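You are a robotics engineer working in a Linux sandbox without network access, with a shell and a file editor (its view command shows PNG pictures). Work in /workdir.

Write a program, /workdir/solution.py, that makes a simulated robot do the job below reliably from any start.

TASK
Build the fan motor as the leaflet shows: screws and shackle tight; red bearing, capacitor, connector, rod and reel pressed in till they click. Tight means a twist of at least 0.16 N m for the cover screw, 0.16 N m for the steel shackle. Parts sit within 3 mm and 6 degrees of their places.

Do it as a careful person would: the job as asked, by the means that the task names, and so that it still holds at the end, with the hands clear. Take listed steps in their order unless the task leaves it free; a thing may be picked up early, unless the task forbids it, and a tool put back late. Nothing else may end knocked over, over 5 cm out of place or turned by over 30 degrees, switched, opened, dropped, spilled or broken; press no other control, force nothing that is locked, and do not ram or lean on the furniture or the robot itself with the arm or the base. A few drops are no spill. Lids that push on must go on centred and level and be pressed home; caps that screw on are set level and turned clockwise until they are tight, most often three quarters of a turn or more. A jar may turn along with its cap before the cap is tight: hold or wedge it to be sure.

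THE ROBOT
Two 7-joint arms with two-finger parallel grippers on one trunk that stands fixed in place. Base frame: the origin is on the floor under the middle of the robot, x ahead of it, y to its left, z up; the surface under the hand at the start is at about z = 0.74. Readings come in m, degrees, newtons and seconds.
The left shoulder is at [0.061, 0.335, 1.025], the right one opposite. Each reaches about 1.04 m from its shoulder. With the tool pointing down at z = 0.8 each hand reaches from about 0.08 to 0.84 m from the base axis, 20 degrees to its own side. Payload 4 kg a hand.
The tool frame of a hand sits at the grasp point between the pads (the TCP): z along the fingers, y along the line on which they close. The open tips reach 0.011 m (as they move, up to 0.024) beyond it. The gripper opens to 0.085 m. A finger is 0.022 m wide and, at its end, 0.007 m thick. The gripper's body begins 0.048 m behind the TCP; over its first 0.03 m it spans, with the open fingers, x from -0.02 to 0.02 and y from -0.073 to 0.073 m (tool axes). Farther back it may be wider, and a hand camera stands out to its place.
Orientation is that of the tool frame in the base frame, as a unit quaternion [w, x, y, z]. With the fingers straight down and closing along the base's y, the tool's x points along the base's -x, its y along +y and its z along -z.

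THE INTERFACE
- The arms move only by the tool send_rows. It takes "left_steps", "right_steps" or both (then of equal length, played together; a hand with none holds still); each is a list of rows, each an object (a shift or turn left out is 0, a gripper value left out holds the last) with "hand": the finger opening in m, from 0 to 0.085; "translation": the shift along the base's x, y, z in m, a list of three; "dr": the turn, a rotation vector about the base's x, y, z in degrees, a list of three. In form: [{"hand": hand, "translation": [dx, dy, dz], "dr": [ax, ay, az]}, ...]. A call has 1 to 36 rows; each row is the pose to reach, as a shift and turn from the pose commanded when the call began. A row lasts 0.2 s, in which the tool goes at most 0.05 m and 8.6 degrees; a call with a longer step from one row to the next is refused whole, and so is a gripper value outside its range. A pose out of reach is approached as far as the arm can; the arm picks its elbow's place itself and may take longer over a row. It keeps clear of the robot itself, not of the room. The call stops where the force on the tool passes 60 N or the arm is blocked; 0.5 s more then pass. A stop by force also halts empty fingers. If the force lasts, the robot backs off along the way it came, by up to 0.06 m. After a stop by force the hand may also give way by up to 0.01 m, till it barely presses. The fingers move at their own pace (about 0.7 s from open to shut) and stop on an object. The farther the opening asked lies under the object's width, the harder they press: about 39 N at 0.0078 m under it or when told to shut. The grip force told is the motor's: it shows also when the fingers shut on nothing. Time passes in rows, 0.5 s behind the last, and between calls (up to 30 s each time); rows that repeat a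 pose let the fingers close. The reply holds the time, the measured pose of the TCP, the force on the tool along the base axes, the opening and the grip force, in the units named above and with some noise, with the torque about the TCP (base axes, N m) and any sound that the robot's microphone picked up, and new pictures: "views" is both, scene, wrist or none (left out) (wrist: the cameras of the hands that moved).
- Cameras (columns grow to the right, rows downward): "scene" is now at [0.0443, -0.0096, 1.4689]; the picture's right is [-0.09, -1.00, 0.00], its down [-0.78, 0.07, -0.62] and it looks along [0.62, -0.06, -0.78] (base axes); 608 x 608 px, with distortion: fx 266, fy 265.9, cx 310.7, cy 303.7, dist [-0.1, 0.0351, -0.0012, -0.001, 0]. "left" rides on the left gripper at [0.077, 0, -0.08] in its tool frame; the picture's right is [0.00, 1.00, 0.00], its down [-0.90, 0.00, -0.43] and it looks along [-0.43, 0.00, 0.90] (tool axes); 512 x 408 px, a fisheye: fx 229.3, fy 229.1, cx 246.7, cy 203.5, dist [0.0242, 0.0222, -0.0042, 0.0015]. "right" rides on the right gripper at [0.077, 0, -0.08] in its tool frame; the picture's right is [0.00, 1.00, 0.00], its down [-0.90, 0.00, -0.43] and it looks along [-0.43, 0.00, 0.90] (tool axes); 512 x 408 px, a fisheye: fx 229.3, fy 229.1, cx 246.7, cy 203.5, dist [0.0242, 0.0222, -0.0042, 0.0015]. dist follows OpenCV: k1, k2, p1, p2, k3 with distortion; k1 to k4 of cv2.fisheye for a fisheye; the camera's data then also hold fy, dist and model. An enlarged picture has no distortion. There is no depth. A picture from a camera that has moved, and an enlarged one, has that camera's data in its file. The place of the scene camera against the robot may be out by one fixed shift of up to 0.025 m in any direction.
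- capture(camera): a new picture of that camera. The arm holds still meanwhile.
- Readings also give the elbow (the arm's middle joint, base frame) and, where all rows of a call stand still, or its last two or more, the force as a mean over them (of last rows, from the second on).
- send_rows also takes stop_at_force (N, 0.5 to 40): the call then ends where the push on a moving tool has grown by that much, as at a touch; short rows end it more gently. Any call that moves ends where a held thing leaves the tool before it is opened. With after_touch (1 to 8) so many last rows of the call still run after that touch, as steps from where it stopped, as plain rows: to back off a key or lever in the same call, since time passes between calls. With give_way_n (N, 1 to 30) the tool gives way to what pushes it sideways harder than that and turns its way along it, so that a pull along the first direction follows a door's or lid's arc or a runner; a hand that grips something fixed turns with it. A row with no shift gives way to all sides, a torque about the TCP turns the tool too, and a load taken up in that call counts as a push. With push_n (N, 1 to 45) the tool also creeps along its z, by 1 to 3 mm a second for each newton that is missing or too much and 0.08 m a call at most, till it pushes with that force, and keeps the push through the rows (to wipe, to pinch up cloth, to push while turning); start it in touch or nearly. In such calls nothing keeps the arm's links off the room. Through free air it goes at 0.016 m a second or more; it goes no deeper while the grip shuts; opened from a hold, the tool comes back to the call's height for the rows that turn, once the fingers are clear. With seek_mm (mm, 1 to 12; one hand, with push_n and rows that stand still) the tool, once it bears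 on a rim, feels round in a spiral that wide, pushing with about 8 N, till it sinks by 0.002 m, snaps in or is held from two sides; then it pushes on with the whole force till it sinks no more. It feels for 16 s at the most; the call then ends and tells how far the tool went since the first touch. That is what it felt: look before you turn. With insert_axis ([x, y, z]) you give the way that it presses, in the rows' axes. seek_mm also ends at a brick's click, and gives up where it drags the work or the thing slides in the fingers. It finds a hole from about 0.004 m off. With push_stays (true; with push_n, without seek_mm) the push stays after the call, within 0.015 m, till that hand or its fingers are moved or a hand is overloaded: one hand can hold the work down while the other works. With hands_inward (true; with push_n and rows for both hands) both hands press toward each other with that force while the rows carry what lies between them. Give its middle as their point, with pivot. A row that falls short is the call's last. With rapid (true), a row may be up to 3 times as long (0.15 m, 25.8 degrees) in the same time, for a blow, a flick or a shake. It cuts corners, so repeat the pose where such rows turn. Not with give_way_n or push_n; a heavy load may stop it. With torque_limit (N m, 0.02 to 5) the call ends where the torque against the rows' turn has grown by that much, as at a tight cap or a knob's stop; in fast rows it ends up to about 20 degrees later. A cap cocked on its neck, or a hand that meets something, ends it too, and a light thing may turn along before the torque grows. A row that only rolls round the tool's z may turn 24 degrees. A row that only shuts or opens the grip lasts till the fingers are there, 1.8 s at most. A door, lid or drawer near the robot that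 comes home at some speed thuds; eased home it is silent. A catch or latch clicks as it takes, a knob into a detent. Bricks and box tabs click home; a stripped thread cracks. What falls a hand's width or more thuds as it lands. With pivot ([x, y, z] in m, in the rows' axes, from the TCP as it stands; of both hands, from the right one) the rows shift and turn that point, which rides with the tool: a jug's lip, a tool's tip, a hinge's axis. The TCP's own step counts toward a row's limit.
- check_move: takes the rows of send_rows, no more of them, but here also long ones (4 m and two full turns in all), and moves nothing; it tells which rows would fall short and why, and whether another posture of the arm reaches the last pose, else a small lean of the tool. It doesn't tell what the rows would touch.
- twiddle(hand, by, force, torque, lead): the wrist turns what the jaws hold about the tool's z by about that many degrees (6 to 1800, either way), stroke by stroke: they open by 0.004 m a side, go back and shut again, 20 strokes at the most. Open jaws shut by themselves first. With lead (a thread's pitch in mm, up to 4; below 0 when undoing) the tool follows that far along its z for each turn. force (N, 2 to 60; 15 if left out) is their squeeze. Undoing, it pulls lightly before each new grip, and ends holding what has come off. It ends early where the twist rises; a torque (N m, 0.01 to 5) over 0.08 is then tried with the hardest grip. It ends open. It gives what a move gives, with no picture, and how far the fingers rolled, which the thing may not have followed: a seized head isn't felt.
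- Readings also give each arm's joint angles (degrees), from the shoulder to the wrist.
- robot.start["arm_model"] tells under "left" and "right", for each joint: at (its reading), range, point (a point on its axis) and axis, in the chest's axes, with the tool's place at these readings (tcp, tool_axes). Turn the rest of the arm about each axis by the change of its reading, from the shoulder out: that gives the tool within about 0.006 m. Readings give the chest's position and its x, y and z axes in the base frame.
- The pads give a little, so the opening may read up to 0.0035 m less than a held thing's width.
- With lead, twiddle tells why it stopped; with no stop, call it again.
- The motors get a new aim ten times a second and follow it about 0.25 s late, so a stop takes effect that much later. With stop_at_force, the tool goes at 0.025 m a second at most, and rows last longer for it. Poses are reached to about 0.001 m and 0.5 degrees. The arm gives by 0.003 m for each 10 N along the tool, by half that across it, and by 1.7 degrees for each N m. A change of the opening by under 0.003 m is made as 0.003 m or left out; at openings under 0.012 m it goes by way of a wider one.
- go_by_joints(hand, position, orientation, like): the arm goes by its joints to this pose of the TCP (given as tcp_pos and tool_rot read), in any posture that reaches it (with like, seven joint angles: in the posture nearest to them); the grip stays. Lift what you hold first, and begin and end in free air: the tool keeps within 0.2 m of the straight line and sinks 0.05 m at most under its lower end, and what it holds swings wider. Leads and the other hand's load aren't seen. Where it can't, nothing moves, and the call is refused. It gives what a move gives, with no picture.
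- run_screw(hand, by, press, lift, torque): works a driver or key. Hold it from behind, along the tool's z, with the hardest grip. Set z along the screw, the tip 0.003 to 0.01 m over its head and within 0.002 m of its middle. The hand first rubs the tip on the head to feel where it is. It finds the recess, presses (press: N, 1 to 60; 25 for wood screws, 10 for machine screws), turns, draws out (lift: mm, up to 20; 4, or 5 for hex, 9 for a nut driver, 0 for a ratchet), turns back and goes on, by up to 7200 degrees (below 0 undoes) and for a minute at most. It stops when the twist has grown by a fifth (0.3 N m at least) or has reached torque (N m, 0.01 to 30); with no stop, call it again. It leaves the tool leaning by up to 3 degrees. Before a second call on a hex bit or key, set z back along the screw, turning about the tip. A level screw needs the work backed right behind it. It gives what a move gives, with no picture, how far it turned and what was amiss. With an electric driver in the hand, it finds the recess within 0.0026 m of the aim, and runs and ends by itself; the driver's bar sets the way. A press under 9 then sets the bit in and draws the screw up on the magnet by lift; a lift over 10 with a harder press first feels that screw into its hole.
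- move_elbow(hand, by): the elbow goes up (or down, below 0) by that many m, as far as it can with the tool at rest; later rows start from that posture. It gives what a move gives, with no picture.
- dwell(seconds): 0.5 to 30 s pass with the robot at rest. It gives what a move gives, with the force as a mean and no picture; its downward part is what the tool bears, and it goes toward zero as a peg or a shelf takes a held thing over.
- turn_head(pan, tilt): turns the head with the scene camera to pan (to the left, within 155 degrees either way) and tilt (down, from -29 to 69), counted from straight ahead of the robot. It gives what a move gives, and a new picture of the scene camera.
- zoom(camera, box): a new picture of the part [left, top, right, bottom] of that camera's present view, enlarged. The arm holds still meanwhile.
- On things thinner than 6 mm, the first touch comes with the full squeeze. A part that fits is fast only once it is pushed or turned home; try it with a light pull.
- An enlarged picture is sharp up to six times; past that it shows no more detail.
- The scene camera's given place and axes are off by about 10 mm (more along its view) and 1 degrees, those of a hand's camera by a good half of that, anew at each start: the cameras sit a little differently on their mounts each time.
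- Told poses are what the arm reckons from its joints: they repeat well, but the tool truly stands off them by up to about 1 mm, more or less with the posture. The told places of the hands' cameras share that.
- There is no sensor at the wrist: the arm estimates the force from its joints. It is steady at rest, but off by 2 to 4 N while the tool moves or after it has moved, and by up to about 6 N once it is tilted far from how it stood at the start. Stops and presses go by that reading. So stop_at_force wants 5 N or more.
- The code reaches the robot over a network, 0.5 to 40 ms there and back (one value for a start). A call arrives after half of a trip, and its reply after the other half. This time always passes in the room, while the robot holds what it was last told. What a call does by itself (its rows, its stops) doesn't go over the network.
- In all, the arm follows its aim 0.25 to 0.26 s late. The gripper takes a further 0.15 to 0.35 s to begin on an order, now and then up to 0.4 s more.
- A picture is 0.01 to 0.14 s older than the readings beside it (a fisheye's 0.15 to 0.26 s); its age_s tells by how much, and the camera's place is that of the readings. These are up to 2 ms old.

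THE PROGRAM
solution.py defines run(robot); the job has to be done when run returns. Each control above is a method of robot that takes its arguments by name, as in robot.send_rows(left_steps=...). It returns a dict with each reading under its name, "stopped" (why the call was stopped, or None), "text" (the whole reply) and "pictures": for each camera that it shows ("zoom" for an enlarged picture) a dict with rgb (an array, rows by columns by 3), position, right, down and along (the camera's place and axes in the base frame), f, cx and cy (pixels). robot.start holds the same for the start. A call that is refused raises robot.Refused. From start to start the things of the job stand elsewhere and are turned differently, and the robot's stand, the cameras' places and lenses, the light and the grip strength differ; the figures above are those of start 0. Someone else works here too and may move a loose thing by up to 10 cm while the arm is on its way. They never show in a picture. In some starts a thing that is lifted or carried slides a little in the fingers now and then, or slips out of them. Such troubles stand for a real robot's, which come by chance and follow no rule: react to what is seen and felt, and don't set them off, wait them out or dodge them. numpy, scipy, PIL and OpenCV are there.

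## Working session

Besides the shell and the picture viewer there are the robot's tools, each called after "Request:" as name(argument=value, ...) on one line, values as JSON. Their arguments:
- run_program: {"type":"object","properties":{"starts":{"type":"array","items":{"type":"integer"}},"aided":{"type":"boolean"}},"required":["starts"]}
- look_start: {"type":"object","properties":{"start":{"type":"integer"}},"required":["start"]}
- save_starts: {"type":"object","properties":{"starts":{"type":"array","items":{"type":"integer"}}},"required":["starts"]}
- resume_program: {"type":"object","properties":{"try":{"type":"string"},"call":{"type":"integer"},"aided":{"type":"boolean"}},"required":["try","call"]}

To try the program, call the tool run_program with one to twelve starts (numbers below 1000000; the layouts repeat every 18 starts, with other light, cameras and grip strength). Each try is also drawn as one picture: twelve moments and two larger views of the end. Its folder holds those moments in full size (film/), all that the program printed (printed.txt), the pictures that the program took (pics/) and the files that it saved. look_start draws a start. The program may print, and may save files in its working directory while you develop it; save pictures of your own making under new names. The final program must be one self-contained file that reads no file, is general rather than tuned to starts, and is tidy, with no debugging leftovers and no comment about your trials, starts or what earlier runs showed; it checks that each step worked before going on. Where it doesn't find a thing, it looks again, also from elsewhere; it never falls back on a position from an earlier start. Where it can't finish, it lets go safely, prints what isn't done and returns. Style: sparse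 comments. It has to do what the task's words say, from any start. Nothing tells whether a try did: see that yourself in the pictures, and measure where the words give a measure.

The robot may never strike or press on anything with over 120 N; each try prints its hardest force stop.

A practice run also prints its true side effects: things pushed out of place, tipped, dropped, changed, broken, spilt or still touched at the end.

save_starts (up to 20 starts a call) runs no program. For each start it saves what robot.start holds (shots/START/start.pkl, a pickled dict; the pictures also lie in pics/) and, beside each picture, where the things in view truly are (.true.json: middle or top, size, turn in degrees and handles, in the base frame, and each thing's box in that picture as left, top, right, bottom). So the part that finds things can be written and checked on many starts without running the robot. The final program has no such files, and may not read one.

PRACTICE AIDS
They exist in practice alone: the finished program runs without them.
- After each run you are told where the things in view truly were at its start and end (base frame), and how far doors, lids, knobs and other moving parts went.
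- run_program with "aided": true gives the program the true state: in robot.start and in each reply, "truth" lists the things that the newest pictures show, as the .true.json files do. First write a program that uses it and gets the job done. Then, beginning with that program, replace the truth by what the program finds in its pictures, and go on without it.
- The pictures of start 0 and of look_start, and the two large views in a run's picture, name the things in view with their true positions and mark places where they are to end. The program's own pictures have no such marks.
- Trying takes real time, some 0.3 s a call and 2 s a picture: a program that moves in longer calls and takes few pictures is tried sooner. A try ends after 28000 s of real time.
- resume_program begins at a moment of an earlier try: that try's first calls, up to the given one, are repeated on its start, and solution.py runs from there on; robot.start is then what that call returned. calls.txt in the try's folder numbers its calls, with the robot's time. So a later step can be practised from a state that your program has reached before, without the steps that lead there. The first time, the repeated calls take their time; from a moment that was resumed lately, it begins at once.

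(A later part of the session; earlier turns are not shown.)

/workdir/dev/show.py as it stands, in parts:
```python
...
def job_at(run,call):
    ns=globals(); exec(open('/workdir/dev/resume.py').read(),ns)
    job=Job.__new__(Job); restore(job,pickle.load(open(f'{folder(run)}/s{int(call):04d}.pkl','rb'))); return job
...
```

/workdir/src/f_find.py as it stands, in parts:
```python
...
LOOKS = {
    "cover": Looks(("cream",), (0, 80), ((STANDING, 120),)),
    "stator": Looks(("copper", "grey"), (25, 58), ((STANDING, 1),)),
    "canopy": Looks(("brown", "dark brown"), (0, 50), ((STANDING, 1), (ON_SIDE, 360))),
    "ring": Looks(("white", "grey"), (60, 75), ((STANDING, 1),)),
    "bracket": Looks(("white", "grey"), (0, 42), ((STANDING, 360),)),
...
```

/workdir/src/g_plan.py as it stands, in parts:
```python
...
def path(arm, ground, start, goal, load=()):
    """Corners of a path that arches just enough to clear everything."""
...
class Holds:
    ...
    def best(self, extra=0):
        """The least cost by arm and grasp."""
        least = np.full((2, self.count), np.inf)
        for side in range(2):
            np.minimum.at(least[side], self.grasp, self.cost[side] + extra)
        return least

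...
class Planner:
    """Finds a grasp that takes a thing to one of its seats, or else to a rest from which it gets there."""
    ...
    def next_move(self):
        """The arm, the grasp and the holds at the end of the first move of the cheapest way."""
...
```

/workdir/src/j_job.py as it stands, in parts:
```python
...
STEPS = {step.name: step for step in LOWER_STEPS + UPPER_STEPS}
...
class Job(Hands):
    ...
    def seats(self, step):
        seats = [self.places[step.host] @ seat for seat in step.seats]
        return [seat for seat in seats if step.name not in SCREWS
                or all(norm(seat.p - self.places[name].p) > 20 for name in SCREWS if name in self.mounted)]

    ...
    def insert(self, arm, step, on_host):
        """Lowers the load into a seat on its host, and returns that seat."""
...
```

```bash
cd /workdir; cat /tmp/r1.py; ls runs/042_start88/s*.pkl | tail -30; cat src/j_job.py
```

```text
import sys; sys.path.insert(0,'/workdir/dev')
from show import *
for run,c in (('034_start54',581),('034_start54',615),('034_start54',652),('034_start56',737)):
    job=job_at(run,c); name='screw 3'; step=STEPS[name]
    P=Planner(job.arms,job.bench,name,job.seats(step),step.drop,(0,0))
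    print(run,c,'seat',job.seats(step)[0].p,'screw',job.places[name].p)
    S=P.seats; b=S.best()
    for side in (0,1):
        print(' side',side,'finite grasps',np.isfinite(b[side]).sum(),'min',b[side].min())
    for k in range(3):
        mv=P.next_move()
        if mv is None: break
        side,index,end=mv; arm=job.arms[side]
        src=P.start.choose(side,index); sink=end.choose(side,index,P.start.R[src]); R,p=end.R[sink],end.p[sink]
        q=arm.posture(R,p)
        print('  move',side,end is S,'z',R[:,2].round(2),'x',R[:,0].round(2),'p',p.round(),'wrist',q.wrist.round(),'elbow',q.elbow.round(),'d%.0f b%.0f r%.0f'%q[2:5],'cost %.1f'%end.cost[side,sink])
        end.avoid(side,R)
runs/042_start88/s0514.pkl
runs/042_start88/s0564.pkl
runs/042_start88/s0570.pkl
runs/042_start88/s0796.pkl
runs/042_start88/s0823.pkl
runs/042_start88/s0831.pkl
runs/042_start88/s0864.pkl
runs/042_start88/s0870.pkl
runs/042_start88/s0908.pkl
runs/042_start88/s0937.pkl
runs/042_start88/s0976.pkl
runs/042_start88/s1018.pkl
runs/042_start88/s1024.pkl
runs/042_start88/s1048.pkl
runs/042_start88/s1079.pkl
runs/042_start88/s1114.pkl
runs/042_start88/s1120.pkl
runs/042_start88/s1143.pkl
runs/042_start88/s1181.pkl
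runs/042_start88/s1205.pkl
runs/042_start88/s1230.pkl
runs/042_start88/s1255.pkl
runs/042_start88/s1279.pkl
runs/042_start88/s1302.pkl
runs/042_start88/s1327.pkl
runs/042_start88/s1352.pkl
runs/042_start88/s1377.pkl
runs/042_start88/s1402.pkl
runs/042_start88/s1427.pkl
runs/042_start88/s1452.pkl
# ---------------------------------------------------------------- the job

# Seats are poses on the host. Entries are heights over the seat at which a part meets a narrow fit; it may be let
# go as high as drop, and a part that clicks in stands as high as proud before that.
Step = namedtuple("Step", "name host seats entries drop proud", defaults=(0, 0))
SCREW_TRAVEL, SHACKLE_TRAVEL, SHACKLE_TURNS = 5, 5, 3
LOWER_STEPS = [
    Step("red bearing", "base", [Pose(4 * Z)], (5,), drop=3.2, proud=3),
    Step("ring", "base", [Pose(22 * Z)], (7,), drop=6),
    Step("stator", "base", [Pose(5.5 * Z)], (16, 8.5)),
    Step("spacer", "stator", [Pose(34.4 * Z)], (60,)),
    Step("blue bearing", "stator", [Pose(42.4 * Z)], (52,)),
    Step("cover", "base", [Pose(29 * Z)], (10, 1)),
    *(Step(name, "cover", EARS, (7,), drop=0.5) for name in SCREWS),
]
UPPER_STEPS = [
    Step("bracket", "stator", [Pose(53.5 * Z)], (41,)),
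    *(Step(name, "bracket", [Pose((0, POCKETS[name], 9.3))], (4,), proud=2) for name in ("connector", "capacitor")),
    Step("rod", "stator", [Pose(73 * Z)], (21.5,), proud=5),
    Step("canopy", "rod", [Pose(-14.5 * Z)], (97,), drop=26),
    Step("shackle", "rod", [Pose(125.5 * Z)], (13,), proud=SHACKLE_TRAVEL),
    Step("reel", "shackle", [Pose((-18, 0, 39.5), ON_SIDE)], (28,), proud=3),
]
STEPS = {step.name: step for step in LOWER_STEPS + UPPER_STEPS}
CLICKING = [name for name, step in STEPS.items() if step.proud and name != "shackle"]
TIGHT = 0.3  # the growth of the torque at which a stroke ends, in newton metres


def misfit(name, pose, seat):
    """How far a part is from a seat, in shares of what may pass."""
    shift = pose(SHAPES[name].middle) - seat(SHAPES[name].middle)
    tilt = min(angle(pose.R[:, 2], way * seat.R[:, 2]) for way in ((1, -1) if name == "reel" else (1,)))
    count = len(SYMMETRIES[name])
    spin = abs(wrap(pose.yaw - seat.yaw, 360 / count)) if count < 24 and name != "shackle" else 0
    limits = {"cover": (3.8, 2, 4, 1.5, 0.9), "ring": (3.2, 2.2, 4, 3.5, 5), **dict.fromkeys(SCREWS, (3, 1.7, 8, 15, 5))}
    limits = limits.get(name, (4, 2.5, 4, 9 if SHAPES[name].radius < 25 else 5, 5))
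    return max(np.divide((norm(flat(shift)), shift[2], -shift[2], tilt, spin), limits))


class Job(Hands):
    def __init__(self, robot):
        super().__init__(robot)
        self.presses = Counter()
        self.untight, self.driver_rest, self.driver_grasp = list(SCREWS), None, None

    def seats(self, step):
        seats = [self.places[step.host] @ seat for seat in step.seats]
        return [seat for seat in seats if step.name not in SCREWS
                or all(norm(seat.p - self.places[name].p) > 20 for name in SCREWS if name in self.mounted)]

    def attempt(self, what, action, tries):
        """Repeats an action till it reports that it is done, emptying the hands after each mishap."""
        for _ in range(tries):
            checkpoint(self, what)  #dev
            try:
                if action():
                    return
            except Trouble as trouble:
                print(f"{what}: {trouble}")
                log("TROUBLE", what, trouble)  #dev
                self.clear_hands()
        raise Trouble(f"{what} did not succeed")

    def clear_hands(self, keep_driver=True):
        for arm in sorted(self.arms, key=lambda arm: arm.load is not None):
            for _ in range(2):
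                with contextlib.suppress(Trouble):
                    self.recover(arm, keep_driver)
                    if self.other(arm).load:
                        self.park(arm)
                    break

    def mount(self, step):
        """Takes a part one move nearer to its seat; True once it is seen to sit there."""
        name = step.name
        if self.holder():
            raise Trouble("a hand is not empty")
        if len(self.failed[name]) % 4 == 3:
            self.places.pop(name, None)
        self.locate(name, self.seats(step), step.host)
        arm, pose = self.arm_for(self.places[name](SHAPES[name].middle)), self.places[name]
        seat = min(self.seats(step), key=lambda seat: misfit(name, pose, seat))
        log("misfit", name, misfit(name, pose, seat), pose.p - seat.p, pose.tilt, pose.yaw - seat.yaw, name in self.home)  #dev
        in_place = misfit(name, pose - step.proud / 2 * Z, seat) <= (1.3 if name == "shackle" else 1)
        felt_home = name in self.home and misfit(name, pose, seat) <= (2.2 if name in CLICKING else 1.5)
        if felt_home or in_place and not step.proud:
            self.places[name] = Pose(seat.p, turn(Z, pose.yaw)) if name in ("cover", "bracket", "shackle") else seat
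            self.mounted.append(name)
            return True
        self.home.discard(name)
        clicks = self.clicks()
        if not in_place or name == "shackle":
            handicaps = [0.6 * (other is not arm) for other in self.arms]
            plan = self.plan_move(name, self.seats(step), step.drop, step.entries[0], handicaps)
            log("plan", plan.name, plan.arm.side, plan.final, plan.width, plan.grasp.p, (plan.start @ plan.grasp).R[:, 2], *([(plan.target @ plan.grasp).R[:, 2], plan.target.p] if plan.target else ["ROUGH"]))  #dev
            arm = plan.arm
            self.pick(plan)
            if not plan.final:
                self.relay(plan)
                return False
            if not in_place:
                self.lift(arm)
                clicks = self.clicks()
                seat = self.insert(arm, step, self.places[step.host].inv() @ plan.target)
            if name == "shackle":
                self.screw_on_shackle(arm)
                self.home.add(name)
                return False
            self.release(arm, seat)
        if step.proud and self.clicks() == clicks:
            self.press(arm, name, seat)
            self.presses[name] += 1
        if self.clicks() > clicks:
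            self.home.add(name)
        elif self.presses[name] > 3:
            print(f"The {name} was pressed four times, but no click was heard.")
            self.home.add(name)
        return False

    def clicks(self):
        return sum(arm.clicks for arm in self.arms)

    def insert(self, arm, step, on_host):
        """Lowers the load into a seat on its host, and returns that seat."""
        shape = SHAPES[step.name]
        large = shape.radius > 55 and step.name != "rod"
        for _ in range(3):
            seat, ground = self.places[step.host] @ on_host, self.bench.relief()
            tool = seat @ arm.load.pose.inv()
            aside = -0.9 * shape.high[1] * large * flat(tool.R[:, 0])
            over = 18 + max(step.entries[0], *(-ground.widened(6).gap(seat(shape.skin) + shift) for shift in (aside, 0)))
            self.travel(arm, tool + aside + over * Z)
            self.measure_motor(arm)
            if step.host != "cover" and (step.host != "base" or not large):
                middle = (self.places[step.host] @ on_host)(shape.middle)
                self.measure(arm, step.host, np.r_[middle[:2], self.bench.relief().widened(6).at(middle)], 32)
            self.gauge(arm)
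            if (self.lower_screw(arm, on_host) if step.name in SCREWS
                    else self.lower(arm, step, self.places[step.host] @ on_host @ arm.load.pose.inv(), over)):
                return self.places[step.host] @ on_host
            arm.move(arm.aim.at_height(tool.p[2] + over), step=15)
        raise Trouble(f"the {step.name} does not go into its place")

    def lower(self, arm, step, tool, over):
        hand_down = -clearance(self.bench.relief(FLANKED.get(step.name)), tool.R, tool.p, arm.load.width, 0.5)[0]
        if hand_down > step.drop + 1.5:
            raise Trouble(f"the fingers are in the way of the {step.name}")
        end, enough = max(hand_down - 0.5, -3), max(hand_down * (step.drop > 1), step.proud, 0) + 1.8
        arm.move(tool + over * Z, step=15)
        if all(arm.feel(tool + (step.entries[0] + 6) * Z, force) > 3 for force in (10, 13)):
            return False
        for entry, below in zip(step.entries, step.entries[1:] + (None,)):
            arm.settle(tool + (entry + 3) * Z)
            log("  settled", arm.pose.p - tool.p, rotvec(arm.pose.R @ tool.R.T), *told(self, step.name, arm.pose @ arm.load.pose, step.host))  #dev
            height, limit = (end, enough) if below is None else (below + 3, below + 4.5)
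            for force, seek in ((7, 0), (11, 0), (0, 3), (11, 0), (0, 2), (11, 0)):
                if force:
                    arm.feel(arm.aim.at_height(tool.p[2] + height), force)
                else:
                    reply = arm.send([arm.aim] * 4, push_n=12, seek_mm=seek, insert_axis=[0, 0, -1])
                    log("  seek", reply["text"].split("\n")[0], reply["stopped"])  #dev
                log("  lowered", force, arm.pose.p - tool.p, height, limit, arm.read("wrist_force"))  #dev
                if not self.holds(arm):
                    raise Trouble(f"the {step.name} has left the fingers")
                if arm.pose.p[2] - tool.p[2] < limit:
                    break
            else:
                return False
        if step.name in CLICKING and hand_down < -1:
            touching = arm.aim
            self.push_home(arm, step.name, 27)
            log("  pushed", arm.pose.p - tool.p, arm.read("wrist_force"), arm.clicks)  #dev
            arm.move(touching.at_height(arm.pose.p[2] - 1), step=3)
        return True

    def push_home(self, arm, name, force):
        """The bracket tilts under a push on one of its pockets, and the part clicks in only if it leans along."""
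        clicks = arm.clicks
        arm.push(force)
        if name in POCKETS and arm.clicks <= clicks:
            bracket = self.places["bracket"]
            outward = unit(flat(bracket(POCKETS[name] * Y) - bracket.p))
            arm.rock(bracket.p + 12 * outward, outward)

    def sound_ear(self, arm, on_cover, along):
        """Touches an ear beside its hole with the screw's foot, which tells how far that is from the camera."""
        seat, load = self.places["cover"] @ on_cover + 6 * along, arm.load
        arm.move(seat @ load.pose.inv() + 22 * Z, seat @ load.pose.inv() + 12 * Z, step=15)
        arm.feel(seat @ load.pose.inv() + 2 * Z)
        high, ray = arm.pose(load.pose.p)[2] - seat.p[2] - 7, load.pose.p - arm.camera.p
        log("  sounded", high, arm.read("wrist_force"), *told(self, load.name, arm.pose @ load.pose))  #dev
        arm.move(arm.aim + 5 * Z)
        held = load.pose - ray * np.clip(high, -3.5, 3.5) * (abs(high) < 4.3) / min(arm.pose.R[2] @ ray, -0.4 * norm(ray))
        arm.load = load._replace(pose=held, pictured=held)

    def lower_screw(self, arm, on_cover):
        """Sets a screw in the upper cover's hole, and draws that cover along till the screw finds the lower hole."""
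        name, ground, cover = arm.load.name, self.bench.relief(), self.places["cover"]
        out = unit(flat(cover(on_cover.p) - cover.p))

        def hand_down(seat):
            tool = cover @ seat @ arm.load.pose.inv()
            return -clearance(ground, tool.R, tool.p, arm.load.width, 2, slack=0)[0] if arm.strain(tool.R, tool.p) < 9 else np.inf

        spun = [(on_cover @ Pose(R=turn(Z, a)), abs(a) / 45) for a in spread(*range(10, 91, 10))]
        on_cover = min(spun, key=lambda option: max(hand_down(option[0]), 0.7) + option[1])[0]
        enough = max(hand_down(on_cover), 1.4) + 0.5
        if enough > 5:
            raise Trouble("the fingers are in the way of the screw")
        self.sound_ear(arm, on_cover, np.cross(Z, out))
        arm.settle(cover @ on_cover @ arm.load.pose.inv() + 15 * Z)
        self.gauge(arm)
        self.measure(arm, "cover", cover(on_cover.p) + 7 * Z, 14)
        seat = self.places["cover"] @ on_cover
        tool, ear_top = seat @ arm.load.pose.inv(), Pose(seat.p + 3 * Z, turn(Z, bearing_of(out)))
        view = self.sight(arm, "base", ear_top.p - 3 * Z, 19)
        offset = ear_offset(view, ear_top)
        keep("ear", view, [("lower ear", ear_top + offset)])  #dev
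        log("  ears", ear_top.R.T @ offset)  #dev
        entry = tool + offset * 0.4 / max(norm(offset), 0.4)
        arm.settle(entry + 9.5 * Z, lift=0.5)
        if all(arm.feel(entry + 4.4 * Z, force) > 1.2 for force in (7, 11)):
            log("  missed", arm.pose.p - tool.p)  #dev
            return False
        for hop in [(0, 0), *circle_of(6, 1.2, bearing_of(out)), *circle_of(6, 2.2, bearing_of(out) + 30)]:
            over = tool + offset + np.r_[hop, 4.5]
            arm.move(arm.aim.at_height(over.p[2]), over, step=2)
            for force in (7, 11):
                arm.feel(arm.aim.at_height(tool.p[2] - 1.5), force)
                height = arm.pose.p[2] - tool.p[2]
                log("  hop", ear_top.R.T @ np.r_[hop, 0], ear_top.R.T @ (arm.pose.p - tool.p), enough, arm.read("wrist_force"))  #dev
                if height < enough:
                    self.home |= {name} if height < 1.9 else set()
                    return True
            if height > 5.5:
                break
        return False

    def press(self, arm, name, seat):
        """Presses a part home with the shut fingers."""
        top = np.r_[seat(SHAPES[name].middle)[:2], seat(SHAPES[name].corners)[:, 2].max()]
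        ground, clicks = self.bench.relief(name), self.clicks()
        tools = [Pose(top + finger_tip(0) * Z, tool_turn(tool_yaw(arm.aim.R) + a)) for a in spread(*range(15, 181, 15))]
        tool = next((q for q in tools if clearance(ground, q.R, q.p, 0, 0, slack=2)[0] > 2 and arm.reaches([q])), None)
        if tool is None:
            raise Trouble(f"the fingers cannot press the {name}")
        self.travel(arm, tool + 14 * Z, 0)
        arm.settle(tool + 9 * Z)
        arm.feel(tool - 3 * Z)
        log("  on top", arm.pose.p - tool.p)  #dev
        for force in (25, 42):
            self.push_home(arm, name, force)
            log("  pressed", arm.pose.p - tool.p, arm.read("wrist_force"), self.clicks() - clicks)  #dev
            if self.clicks() > clicks:
                break
        arm.move(tool, tool + 45 * Z, step=20)
        arm.grip(50)

    # ------------------------------------------------------------ the shackle

    def hold_rod(self, arm):
        """Takes the rod from the side, below the other hand, so that it cannot turn."""
        rod = self.places["rod"]
        turns = [tool_turn(-arm.sign * a, turn(Z, -arm.sign * a) @ unit((1, 0, -dip))) for a in range(30, 121, 15) for dip in (0.2, 0.35)]
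        tools = sorted((Pose(rod(93 * Z) - 10 * R[:, 2], R) for R in turns), key=lambda q: arm.strain(q.R, q.p) - q.R[2, 2])
        for tool in tools:
            back = tool.R[:, 2]
            if arm.reaches([Pose(tool.p - 170 * back, arm.park.R).at_height(1060), tool - 170 * back, tool]):
                break
        else:
            raise Trouble("the other hand does not reach the rod")
        arm.move(Pose(tool.p - 170 * back, arm.park.R).at_height(1060), tool - 170 * back, tool - 70 * back, width=50)
        view = self.sight(arm, "rod", rod(100 * Z), 40)
        tool += refine([view], SHAPES["rod"], rod, 4, (1e3, 1e3, 1e3, 0.1, 0.1, 1e3)).p - rod.p
        arm.move(tool, step=20)
        arm.settle(tool)
        arm.grip(0)
        log("  rod held", arm.width, arm.read("wrist_force"), back, arm.read("joint angles"))  #dev

    def wind_shackle(self, arm):
        """Turns the shackle clockwise, with a new grip after each stroke, till the torque stops it three times at one angle."""
        start = arm.pose @ arm.load.pose
        axis, width, stops, total = start.p, arm.load.width, 0, 0
        for _ in range(30):
            by, pace, roll = (44, 4, arm.roll) if stops else (np.clip(arm.roll + 125, 8, 270), 8, arm.roll)
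            rows = [arm.aim.turned(turn(Z, -a), axis) - (0.8 + 1.75 * a / 360) * Z for a in np.linspace(0, by, int(by / pace) + 2)]
            stopped = arm.send(rows + rows[-1:], torque_limit=0.9 * TIGHT)["stopped"]
            log("  stroke", by, roll - arm.roll, total, (arm.pose @ arm.load.pose).p - start.p, stopped and stopped[:40], arm.read("wrist_force"), arm.read("torque")[2], arm.roll, *told(self, "shackle", arm.pose @ arm.load.pose))  #dev
            total += roll - arm.roll
            stops = 1 + stops * (roll - arm.roll < 20) if "torque" in (stopped or "") else 0
            if stops == 3 or stops and total > SHACKLE_TURNS * 360 + 200:
                return
            held = arm.pose + flat(axis - arm.pose(arm.load.pose.p))
            arm.send([held], 56)
            if arm.roll < -55:
                arm.send([held.turned(turn(Z, a), axis) for a in np.linspace(7.5, 180, 24)])
            arm.grip(0)
            if not width - 3.6 < arm.width < width + 3:
                raise Trouble("the shackle has left the stud")
        raise Trouble("the shackle does not get tight")

    def screw_on_shackle(self, arm):
        holder = self.other(arm)
        try:
            self.hold_rod(holder)
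            self.wind_shackle(arm)
        finally:
            if not holder.parked:
                holder.grip(50)
                holder.move(holder.aim - 170 * holder.aim.R[:, 2])
                holder.move(Pose(holder.aim.p, holder.park.R).at_height(1060), holder.park)
            self.release(arm)

    # ------------------------------------------------------------ the screws

    def hand_over(self, giver, toward, grasp=None):
        """Passes the screwdriver to the other hand, which takes it with this grasp or else from behind."""
        taker, shape, axis = self.other(giver), SHAPES["driver"], unit((0, toward, 1))
        R = tool_turn(90 * toward, axis * (1, 1, -1)) @ GRASPS["driver"].R[0].T
        planned = Pose(self.bench.board((-40, -170 * toward, 230)) - 124 * axis, R)
        grasp = grasp or Pose(180 * Z, R.T @ tool_turn(180, -axis))
        self.travel(giver, planned @ giver.load.pose.inv())
        driver, R = giver.pose @ giver.load.pose, R @ grasp.R
        tool = planned @ grasp + driver(grasp.p[2] * Z) - planned(grasp.p[2] * Z)
        for back, reach in ((130, 0), (55, 5), (15, 2)):
            taker.move(tool - back * R[:, 2], width=56)
            if not reach:
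                continue
            view = taker.view(driver(140 * Z), 60).around(driver(140 * Z), 120, [giver.pose(hand_triangles(giver.width))])
            found = refine([view], shape, driver, reach, (0.3, 0.3, 1e3, 0.1, 0.1, 3), driver.R, 9)
            log("  handover", found(grasp.p) - driver(grasp.p), support([view], shape, found))  #dev
            keep("handover", view, [("driver", found)], before=driver)  #dev
            tool += found(grasp.p[2] * Z) - driver(grasp.p[2] * Z)
            driver = found
        taker.settle(tool)
        taker.grip(0)
        log("  taken", taker.width, taker.read("wrist_force"), giver.read("wrist_force"))  #dev
        if not 22 < taker.width < 36 or not self.holds(giver):
            raise Trouble("the other hand missed the screwdriver")
        giver.grip(56)
        held = taker.pose.inv() @ driver
        giver.load, taker.load = None, Load("driver", taker.width, held, held)
        giver.move(giver.aim - 110 * giver.aim.R[:, 2])
        giver.move(Pose(giver.aim.p, tool_turn(tool_yaw(giver.aim.R))) + 60 * giver.sign * Y, giver.park)
        return taker

    def find_tip(self, arm):
        held = arm.load.pose
        view = arm.view(arm.pose(held(8 * Z)), 26)
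        held = arm.pose.inv() @ fit_driver(view, arm.pose @ held, arm.pose.p)
        arm.load = arm.load._replace(pose=held, pictured=held)
        log("  tip", held.p)  #dev
        keep("tip", view, [("driver", arm.pose @ held)])  #dev

    def aim_driver(self, arm, name):
        """Finds the driver's tip, by sight and by a touch on the cover, and returns the middle of the screw's head."""
        def over(point):
            R = tool_turn(bearing_of(point - arm.shoulder) + 180) @ swing(arm.load.pose.R[:, 2], -Z)
            return arm.eased(Pose(point - R @ arm.load.pose.p, R), point)

        def plain():
            cover = self.places["cover"]
            return cover.p + 45 * turn(Z, 15) @ unit(flat(self.places[name].p - cover.p)) + 24.2 * Z

        self.travel(arm, over(plain() + 20 * Z))
        self.find_tip(arm)
        self.measure_motor(arm)
        arm.move(over(plain() + 14 * Z))
        if not self.holds(arm) or min(arm.feel(over(plain() - 14 * Z)) for _ in range(2)) < 1:
            raise Trouble("the screwdriver is not where it was in the fingers")
        held = arm.load.pose @ Pose((plain() - arm.pose(arm.load.pose.p))[2] * Z)
        log("  sounded", held.p - arm.load.pose.p, arm.read("wrist_force"))  #dev
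        arm.load = arm.load._replace(pose=held)
        arm.move(arm.aim + 7 * Z)
        self.find_tip(arm)
        arm.move(over(self.places[name].p + 40 * Z))
        self.measure_motor(arm)
        self.measure(arm, name, self.places[name](14 * Z), 20)
        return self.places[name](SHAPES[name].high[2] * Z)

    def drive(self, arm, name):
        """Turns a screw in till the torque stops it three times in a row; False if the bit needs setting in anew."""
        head = self.aim_driver(arm, name)
        tip, upright = arm.load.pose.p, swing(arm.load.pose.R[:, 2], -Z)
        first = tool_yaw(arm.pose.R) + 136 - arm.roll
        level = self.places["cover"].p[2] + EARS[0].p[2] + SHAPES[name].high[2]

        def at(turned, depth):
            R, point = tool_turn(first - turned) @ upright, np.r_[head[:2], level - depth]
            return arm.eased(Pose(point - R @ tip, R), point)

        def stroke(angles, pressed):
            """Presses the bit in and turns it; returns whether the torque stopped it, and at which angle it stands."""
            arm.send([at(angles[0], pressed - above) for above in (5, 2.5, 0, 0)])
            rows = [at(a, pressed + 0.002 * (a - angles[0])) for a in angles[1:]]
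            stopped = arm.send(rows, torque_limit=TIGHT)["stopped"]
            log("  stroke", arm.pose(tip) - head, arm.pose(tip)[2] - level, angles[0], wrap(first - tool_yaw(arm.pose.R @ upright.T) - 135) + 135, arm.read("wrist_force"), arm.read("torque")[2], stopped and stopped[:20], *told(self, name, self.places[name])[-1:])  #dev
            return "torque" in (stopped or ""), wrap(first - tool_yaw(arm.pose.R @ upright.T) - 135) + 135

        arm.move(at(0, -8))
        arm.settle(at(0, level - head[2] - 3))
        arm.feel(at(0, 9), 6)
        depths, gains, start, tight = [level - arm.pose(tip)[2]], [], 0, False
        sunk = max(depths[0] - 2.8, 0)
        log("  on head", arm.pose(tip) - head, -depths[0], arm.roll, arm.read("wrist_force"))  #dev
        arm.move(arm.aim + 4 * Z)
        arm.settle(at(0, depths[0] - 3), lift=0.5)
        for _ in range(16):
            pressed = max(depths[-2:]) + (5.5 if depths[1:] else 7)
            stopped, turned = stroke(np.linspace(start, 272.4, int((272.4 - start) / 8.4) + 2), pressed)
            depth, aside = level - arm.pose(tip)[2], norm(flat(arm.pose(tip) - head))
            if depth > min(pressed - 1, 9.7) or aside > 4.5 or not self.holds(arm):
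                break
            gain = np.clip(depth - depths[-1], 0, 0.9)
            sunk, gains = max(sunk + gain, depth - 2.8), gains + [gain] * bool(turned - start > 140)
            depths.append(depth)
            for confirmed in range(2 * stopped):
                stopped, turned = stroke(np.arange(turned - 4, min(turned + 45, 308), 4), max(depths[-2:]) + 5.5)
                tight = stopped and confirmed > 0
                if not stopped:
                    break
            if tight or not stopped and len(gains) > 3 and sum(gains[-3:]) < 0.6:
                break
            start, drawn = (turned + 8) % 90 - 10, depth - 6
            back = np.linspace(turned - 1, start, int((turned - start) / 8.4) + 2)
            arm.send([at(turned - 1, drawn + 3)] + [at(a, drawn) for a in back])
        arm.move(arm.aim + 25 * Z, step=15)
        self.places[name] = self.places[name].at_height(level - SHAPES[name].high[2] - min(sunk, SCREW_TRAVEL))
        log("  driven", tight, sunk)  #dev
        return tight and sunk > SCREW_TRAVEL - 1.7

    def take_driver(self):
        """Picks the screwdriver up from the side, with a hand whose fellow reaches all the screws."""
        self.locate("driver")
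        rest = self.driver_rest or levelled("driver", self.places["driver"])
        hovering = np.array([self.places["cover"](ear.p) + 200 * Z for ear in EARS])
        handicaps = [30 * (self.other(arm).posture(DOWN, hovering).distance.max() > 745) for arm in self.arms]
        plan = self.plan_move("driver", [rest], 0, 0, handicaps)
        log("plan driver", plan.arm.side, plan.final, handicaps, (plan.start @ plan.grasp).R[:, 2])  #dev
        self.pick(plan)
        self.driver_rest, self.driver_grasp = rest, plan.grasp
        if not plan.final:
            self.relay(plan)
            raise Trouble("the screwdriver needs another grip")
        self.lift(plan.arm)
        return plan.arm

    def holder(self):
        return next((arm for arm in self.arms if arm.load), None)

    def drive_screws(self):
        arm = self.holder() or self.take_driver()
        if not arm.holds_from_behind:
            arm = self.hand_over(arm, -arm.sign)
        for name in list(self.untight):
            if any(self.drive(arm, name) for _ in range(4)):
                self.untight.remove(name)
        return True

    def stow_driver(self):
        """Takes the screwdriver one move nearer to where it lay; True once it is seen there."""
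        arm, rest = self.holder(), self.driver_rest
        if arm is None:
            self.locate("driver")
            pose, middle = self.places["driver"], SHAPES["driver"].middle
            if norm(pose(middle) - rest(middle)) < 25 and angle(pose.R[:, 2], rest.R[:, 2]) < 14:
                return True
            arm = self.take_driver()
        if arm.holds_from_behind:
            arm = self.hand_over(arm, arm.sign, self.driver_grasp)
        self.put_down(arm, rest)
        return False

    def fit(self, steps):
        for step in steps:
            if step.name not in self.mounted:
                self.attempt(f"fitting the {step.name}", lambda: self.mount(step), 14)

    def build(self):
        self.begin()
        for _ in range(3):
            self.fit(LOWER_STEPS)
            try:
                self.attempt("tightening the screws", self.drive_screws, 5)
            finally:
                if self.driver_rest:
                    self.attempt("laying the screwdriver back", self.stow_driver, 7)
            if not self.untight:
                return self.fit(UPPER_STEPS)
            self.mounted = [name for name in self.mounted if name not in self.untight]
            self.home -= set(self.untight)
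        raise Trouble("the screws do not get tight")


def run(robot):
    job = Job(robot)
    try:
        job.build()
        print("The fan motor is built.")
    except Trouble as trouble:
        missing = [name for name in STEPS if name not in job.mounted]
        print(f"Giving up: {trouble}. Not fitted: {', '.join(missing)}. Not tight: {', '.join(job.untight) or 'nothing'}.")
    if job.bench:
        job.clear_hands(keep_driver=False)
        for arm in job.arms:
            with contextlib.suppress(Trouble):
                job.park(arm)
```

```bash
cd /workdir; cat > /tmp/r2.py <<'E'
import sys; sys.path.insert(0,'/workdir/dev')
from show import *
job=job_at('042_start88',1230); name='rod'; step=STEPS[name]
print(job.places[name].p, job.places[name].tilt, LOOKS[name].faces)
P=Planner(job.arms,job.bench,name,job.seats(step),step.drop,(0,0))
first,last=P.start.best()+P.own,P.seats.best()
T=P.table
def gd(i):
    return 'g%d z%s p%s fin%d'%(i,T.R[i][:,2].round(2),T.p[i].round(1),T.final[i])
for i in range(len(T.cost)):
    if np.isfinite(first[:,i]).any() or np.isfinite(last[:,i]).any(): print(gd(i),first[:,i].round(1),last[:,i].round(1))
mv=P.next_move()
print(mv[0],gd(mv[1]),mv[2].given[0].p, mv[2].given[0].tilt)
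for r in P.rests:
    b=r.best(); bb=r.best(r.blind)
    print(r.given[0].p.round(), round(r.given[0].tilt), r.given[0].R[:,2].round(1), r.thorough, [(s,i,round(b[s,i],1),round(bb[s,i],1)) for s in range(2) for i in np.argsort(b[s])[:2] if np.isfinite(b[s,i])])
E
python3 /tmp/r2.py 2>&1 | cut -c1-220 | sed 's/np\.[a-z0-9]*//g' | head -120
```

```text
[580.95 299.4  768.09] 92.29932795486286 ((array([[1., 0., 0.],
       [0., 1., 0.],
       [0., 0., 1.]]), 1), (array([[ 0.,  0.,  1.],
       [ 0.,  1.,  0.],
       [-1.,  0.,  0.]]), 360))
g0 z[ 0.  0. -1.] p[  0.    0.  118.7] fin1 [inf inf] [1.4 0.5]
g1 z[0.94 0.   0.34] p[-19.5   0.   97.9] fin0 [1.3 inf] [inf inf]
g2 z[0.94 0.   0.34] p[-16.6   0.   98.9] fin0 [ 1. inf] [inf inf]
g3 z[0.98 0.   0.17] p[-20.4   0.  101.4] fin0 [0.7 inf] [inf inf]
g4 z[0.98 0.   0.17] p[-17.4   0.  101.9] fin0 [0.6 inf] [inf inf]
g5 z[ 1.  0. -0.] p[-20.7   0.  105. ] fin0 [0.6 2.3] [inf inf]
g6 z[ 1.  0. -0.] p[-17.7   0.  105. ] fin0 [0.6 inf] [inf inf]
g7 z[ 0.98  0.   -0.17] p[-20.4   0.  108.6] fin0 [1.  1.2] [inf inf]
g8 z[ 0.98  0.   -0.17] p[-17.4   0.  108.1] fin0 [1.  1.1] [inf inf]
g9 z[ 0.94  0.   -0.34] p[-19.5   0.  112.1] fin0 [1.7 0.9] [inf inf]
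g11 z[ 0.87  0.   -0.5 ] p[-17.9   0.  115.4] fin0 [2.4 1.2] [inf inf]
g13 z[ 0.77  0.   -0.64] p[-15.9   0.  118.3] fin0 [3.1 2.1] [inf inf]
g27 z[-0.94  0.   -0.34] p[ 19.5   0.  112.1] fin0 [1.5 2.5] [inf inf]
g29 z[-0.98  0.   -0.17] p[ 20.4   0.  108.6] fin0 [0.7 2.7] [inf inf]
g30 z[-0.98  0.   -0.17] p[ 17.4   0.  108.1] fin0 [0.6 2.6] [inf inf]
g31 z[-1.  0. -0.] p[ 20.7   0.  105. ] fin0 [0.2 4.3] [inf inf]
g32 z[-1.  0. -0.] p[ 17.7   0.  105. ] fin0 [0.2 inf] [inf inf]
g33 z[-0.98  0.    0.17] p[ 20.4   0.  101.4] fin0 [0.4 inf] [inf inf]
g34 z[-0.98  0.    0.17] p[ 17.4   0.  101.9] fin0 [0.3 inf] [inf inf]
g35 z[-0.94  0.    0.34] p[19.5  0.  97.9] fin0 [0.9 inf] [inf inf]
g36 z[-0.94  0.    0.34] p[16.6  0.  98.9] fin0 [0.7 inf] [inf inf]
1 g11 z[ 0.87  0.   -0.5 ] p[-17.9   0.  115.4] fin0 [ 659.   -332.    752.92] 0.0
[ 666. -222.  753.] 0 [0. 0. 1.] False [(0, (19), (0.8), (0.8)), (0, (20), (0.8), (0.8)), (1, (0), (0.2), (0.2)), (1, (18), 
[ 606. -222.  768.] 92 [ 1.  0. -0.] False [(1, (33), (0.1), (0.1)), (1, (34), (0.1), (0.1))]
[ 614. -252.  768.] 92 [ 0.9  0.5 -0. ] False [(1, (33), (0.1), (0.1)), (1, (34), (0.1), (0.1))]
[ 636. -274.  768.] 92 [ 0.5  0.9 -0. ] False [(1, (34), (0.1), (0.1)), (1, (33), (0.1), (0.1))]
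[ 666. -282.  768.] 92 [-0.  1. -0.] False [(0, (11), (1.5), (1.5)), (1, (32), (0.2), (0.3)), (1, (31), (0.2), (0.3))]
[ 696. -274.  768.] 92 [-0.5  0.9 -0. ] False [(0, (9), (0.6), (0.6)), (0, (7), (1.7), (1.7)), (1, (6), (0.2), (0.2)), (1, (4), 
[ 718. -252.  768.] 92 [-0.9  0.5 -0. ] False [(0, (9), (0.5), (0.5)), (0, (7), (1.6), (1.6)), (1, (6), (0.0), (0.0)), (1, (5), 
[ 726. -222.  768.] 92 [-1. -0. -0.] False [(0, (11), (1.2), (1.2)), (0, (25), (1.6), (inf)), (1, (6), (0.0), (0.0)), (1, (5), n
[ 718. -192.  768.] 92 [-0.9 -0.5 -0. ] False [(1, (6), (0.0), (0.0)), (1, (5), (0.0), (0.0))]
[ 696. -170.  768.] 92 [-0.5 -0.9 -0. ] False [(1, (6), (0.1), (0.1)), (1, (5), (0.1), (0.1))]
[ 666. -162.  768.] 92 [ 0. -1. -0.] False [(1, (4), (0.2), (0.5)), (1, (3), (0.2), (0.5))]
[ 636. -170.  768.] 92 [ 0.5 -0.9 -0. ] False [(1, (34), (0.2), (0.2)), (1, (33), (0.2), (0.2))]
[ 614. -192.  768.] 92 [ 0.9 -0.5 -0. ] False [(1, (34), (0.1), (0.1)), (1, (33), (0.1), (0.1))]
[581. 239. 753.] 0 [0. 0. 1.] False [(0, (0), (0.0), (0.0)), (0, (18), (0.5), (inf)), (1, (19), (0.5), (0.5)), (1, (20), 
[521. 239. 768.] 92 [ 1.  0. -0.] False [(0, (32), (0.0), (0.1)), (0, (31), (0.0), (0.1))]
[529. 209. 768.] 92 [ 0.9  0.5 -0. ] False [(0, (32), (0.0), (0.1)), (0, (31), (0.0), (0.1))]
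[551. 187. 768.] 92 [ 0.5  0.9 -0. ] False [(0, (32), (0.1), (0.1)), (0, (31), (0.1), (0.1))]
[581. 179. 768.] 92 [-0.  1. -0.] False [(0, (4), (0.1), (0.4)), (0, (3), (0.1), (0.4))]
[611. 187. 768.] 92 [-0.5  0.9 -0. ] False [(0, (5), (0.0), (0.0)), (0, (6), (0.0), (0.0))]
[633. 209. 768.] 92 [-0.9  0.5 -0. ] False [(0, (6), (0.0), (0.0)), (0, (5), (0.0), (0.0))]
[641. 239. 768.] 92 [-1. -0. -0.] False [(0, (6), (0.0), (0.0)), (0, (5), (0.0), (0.0)), (1, (9), (0.8), (0.8)), (1, (11), 
[633. 269. 768.] 92 [-0.9 -0.5 -0. ] False [(0, (5), (0.0), (0.0)), (0, (6), (0.0), (0.0)), (1, (9), (0.3), (0.3)), (1, (7), 
[611. 291. 768.] 92 [-0.5 -0.9 -0. ] False [(0, (4), (0.1), (0.4)), (0, (3), (0.1), (0.4)), (1, (9), (0.3), (0.3)), (1, (7), 
[581. 299. 768.] 92 [ 0. -1. -0.] False [(0, (32), (0.1), (0.2)), (0, (31), (0.1), (0.2)), (1, (9), (0.6), (0.6)), (1, (11), 
[551. 291. 768.] 92 [ 0.5 -0.9 -0. ] False [(0, (32), (0.0), (0.1)), (0, (31), (0.0), (0.1))]
[529. 269. 768.] 92 [ 0.9 -0.5 -0. ] False [(0, (32), (0.0), (0.1)), (0, (31), (0.0), (0.1))]
[ 659. -332.  753.] 0 [0. 0. 1.] True [(0, (21), (1.5), (1.5)), (0, (22), (1.6), (1.6)), (1, (0), (0.1), (0.1)), (1, (18), 
[ 599. -332.  768.] 92 [ 1.  0. -0.] False [(1, (33), (0.1), (0.1)), (1, (34), (0.1), (0.1))]
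[ 607. -362.  768.] 92 [ 0.9  0.5 -0. ] False [(1, (34), (0.1), (0.1)), (1, (33), (0.1), (0.1))]
[ 629. -384.  768.] 92 [ 0.5  0.9 -0. ] False [(1, (34), (0.1), (0.1)), (1, (33), (0.1), (0.1))]
[ 659. -392.  768.] 92 [-0.  1. -0.] False [(1, (32), (0.2), (0.3)), (1, (31), (0.2), (0.3))]
[ 689. -384.  768.] 92 [-0.5  0.9 -0. ] False [(0, (11), (1.1), (1.1)), (0, (25), (3.5), (inf)), (1, (6), (0.1), (0.1)), (1, (5)
[ 711. -362.  768.] 92 [-0.9  0.5 -0. ] False [(0, (11), (1.3), (1.3)), (0, (25), (3.0), (inf)), (1, (6), (0.0), (0.0)), (1, (5)
[ 719. -332.  768.] 92 [-1. -0. -0.] False [(1, (6), (0.0), (0.0)), (1, (5), (0.0), (0.0))]
[ 711. -302.  768.] 92 [-0.9 -0.5 -0. ] False [(1, (6), (0.0), (0.0)), (1, (5), (0.0), (0.0))]
[ 689. -280.  768.] 92 [-0.5 -0.9 -0. ] False [(1, (6), (0.1), (0.1)), (1, (5), (0.1), (0.1))]
[ 659. -272.  768.] 92 [ 0. -1. -0.] False [(1, (32), (0.2), (0.3)), (1, (31), (0.2), (0.3))]
[ 629. -280.  768.] 92 [ 0.5 -0.9 -0. ] False [(1, (34), (0.1), (0.1)), (1, (33), (0.1), (0.1))]
[ 607. -302.  768.] 92 [ 0.9 -0.5 -0. ] False [(1, (34), (0.1), (0.1)), (1, (33), (0.1), (0.1))]
```

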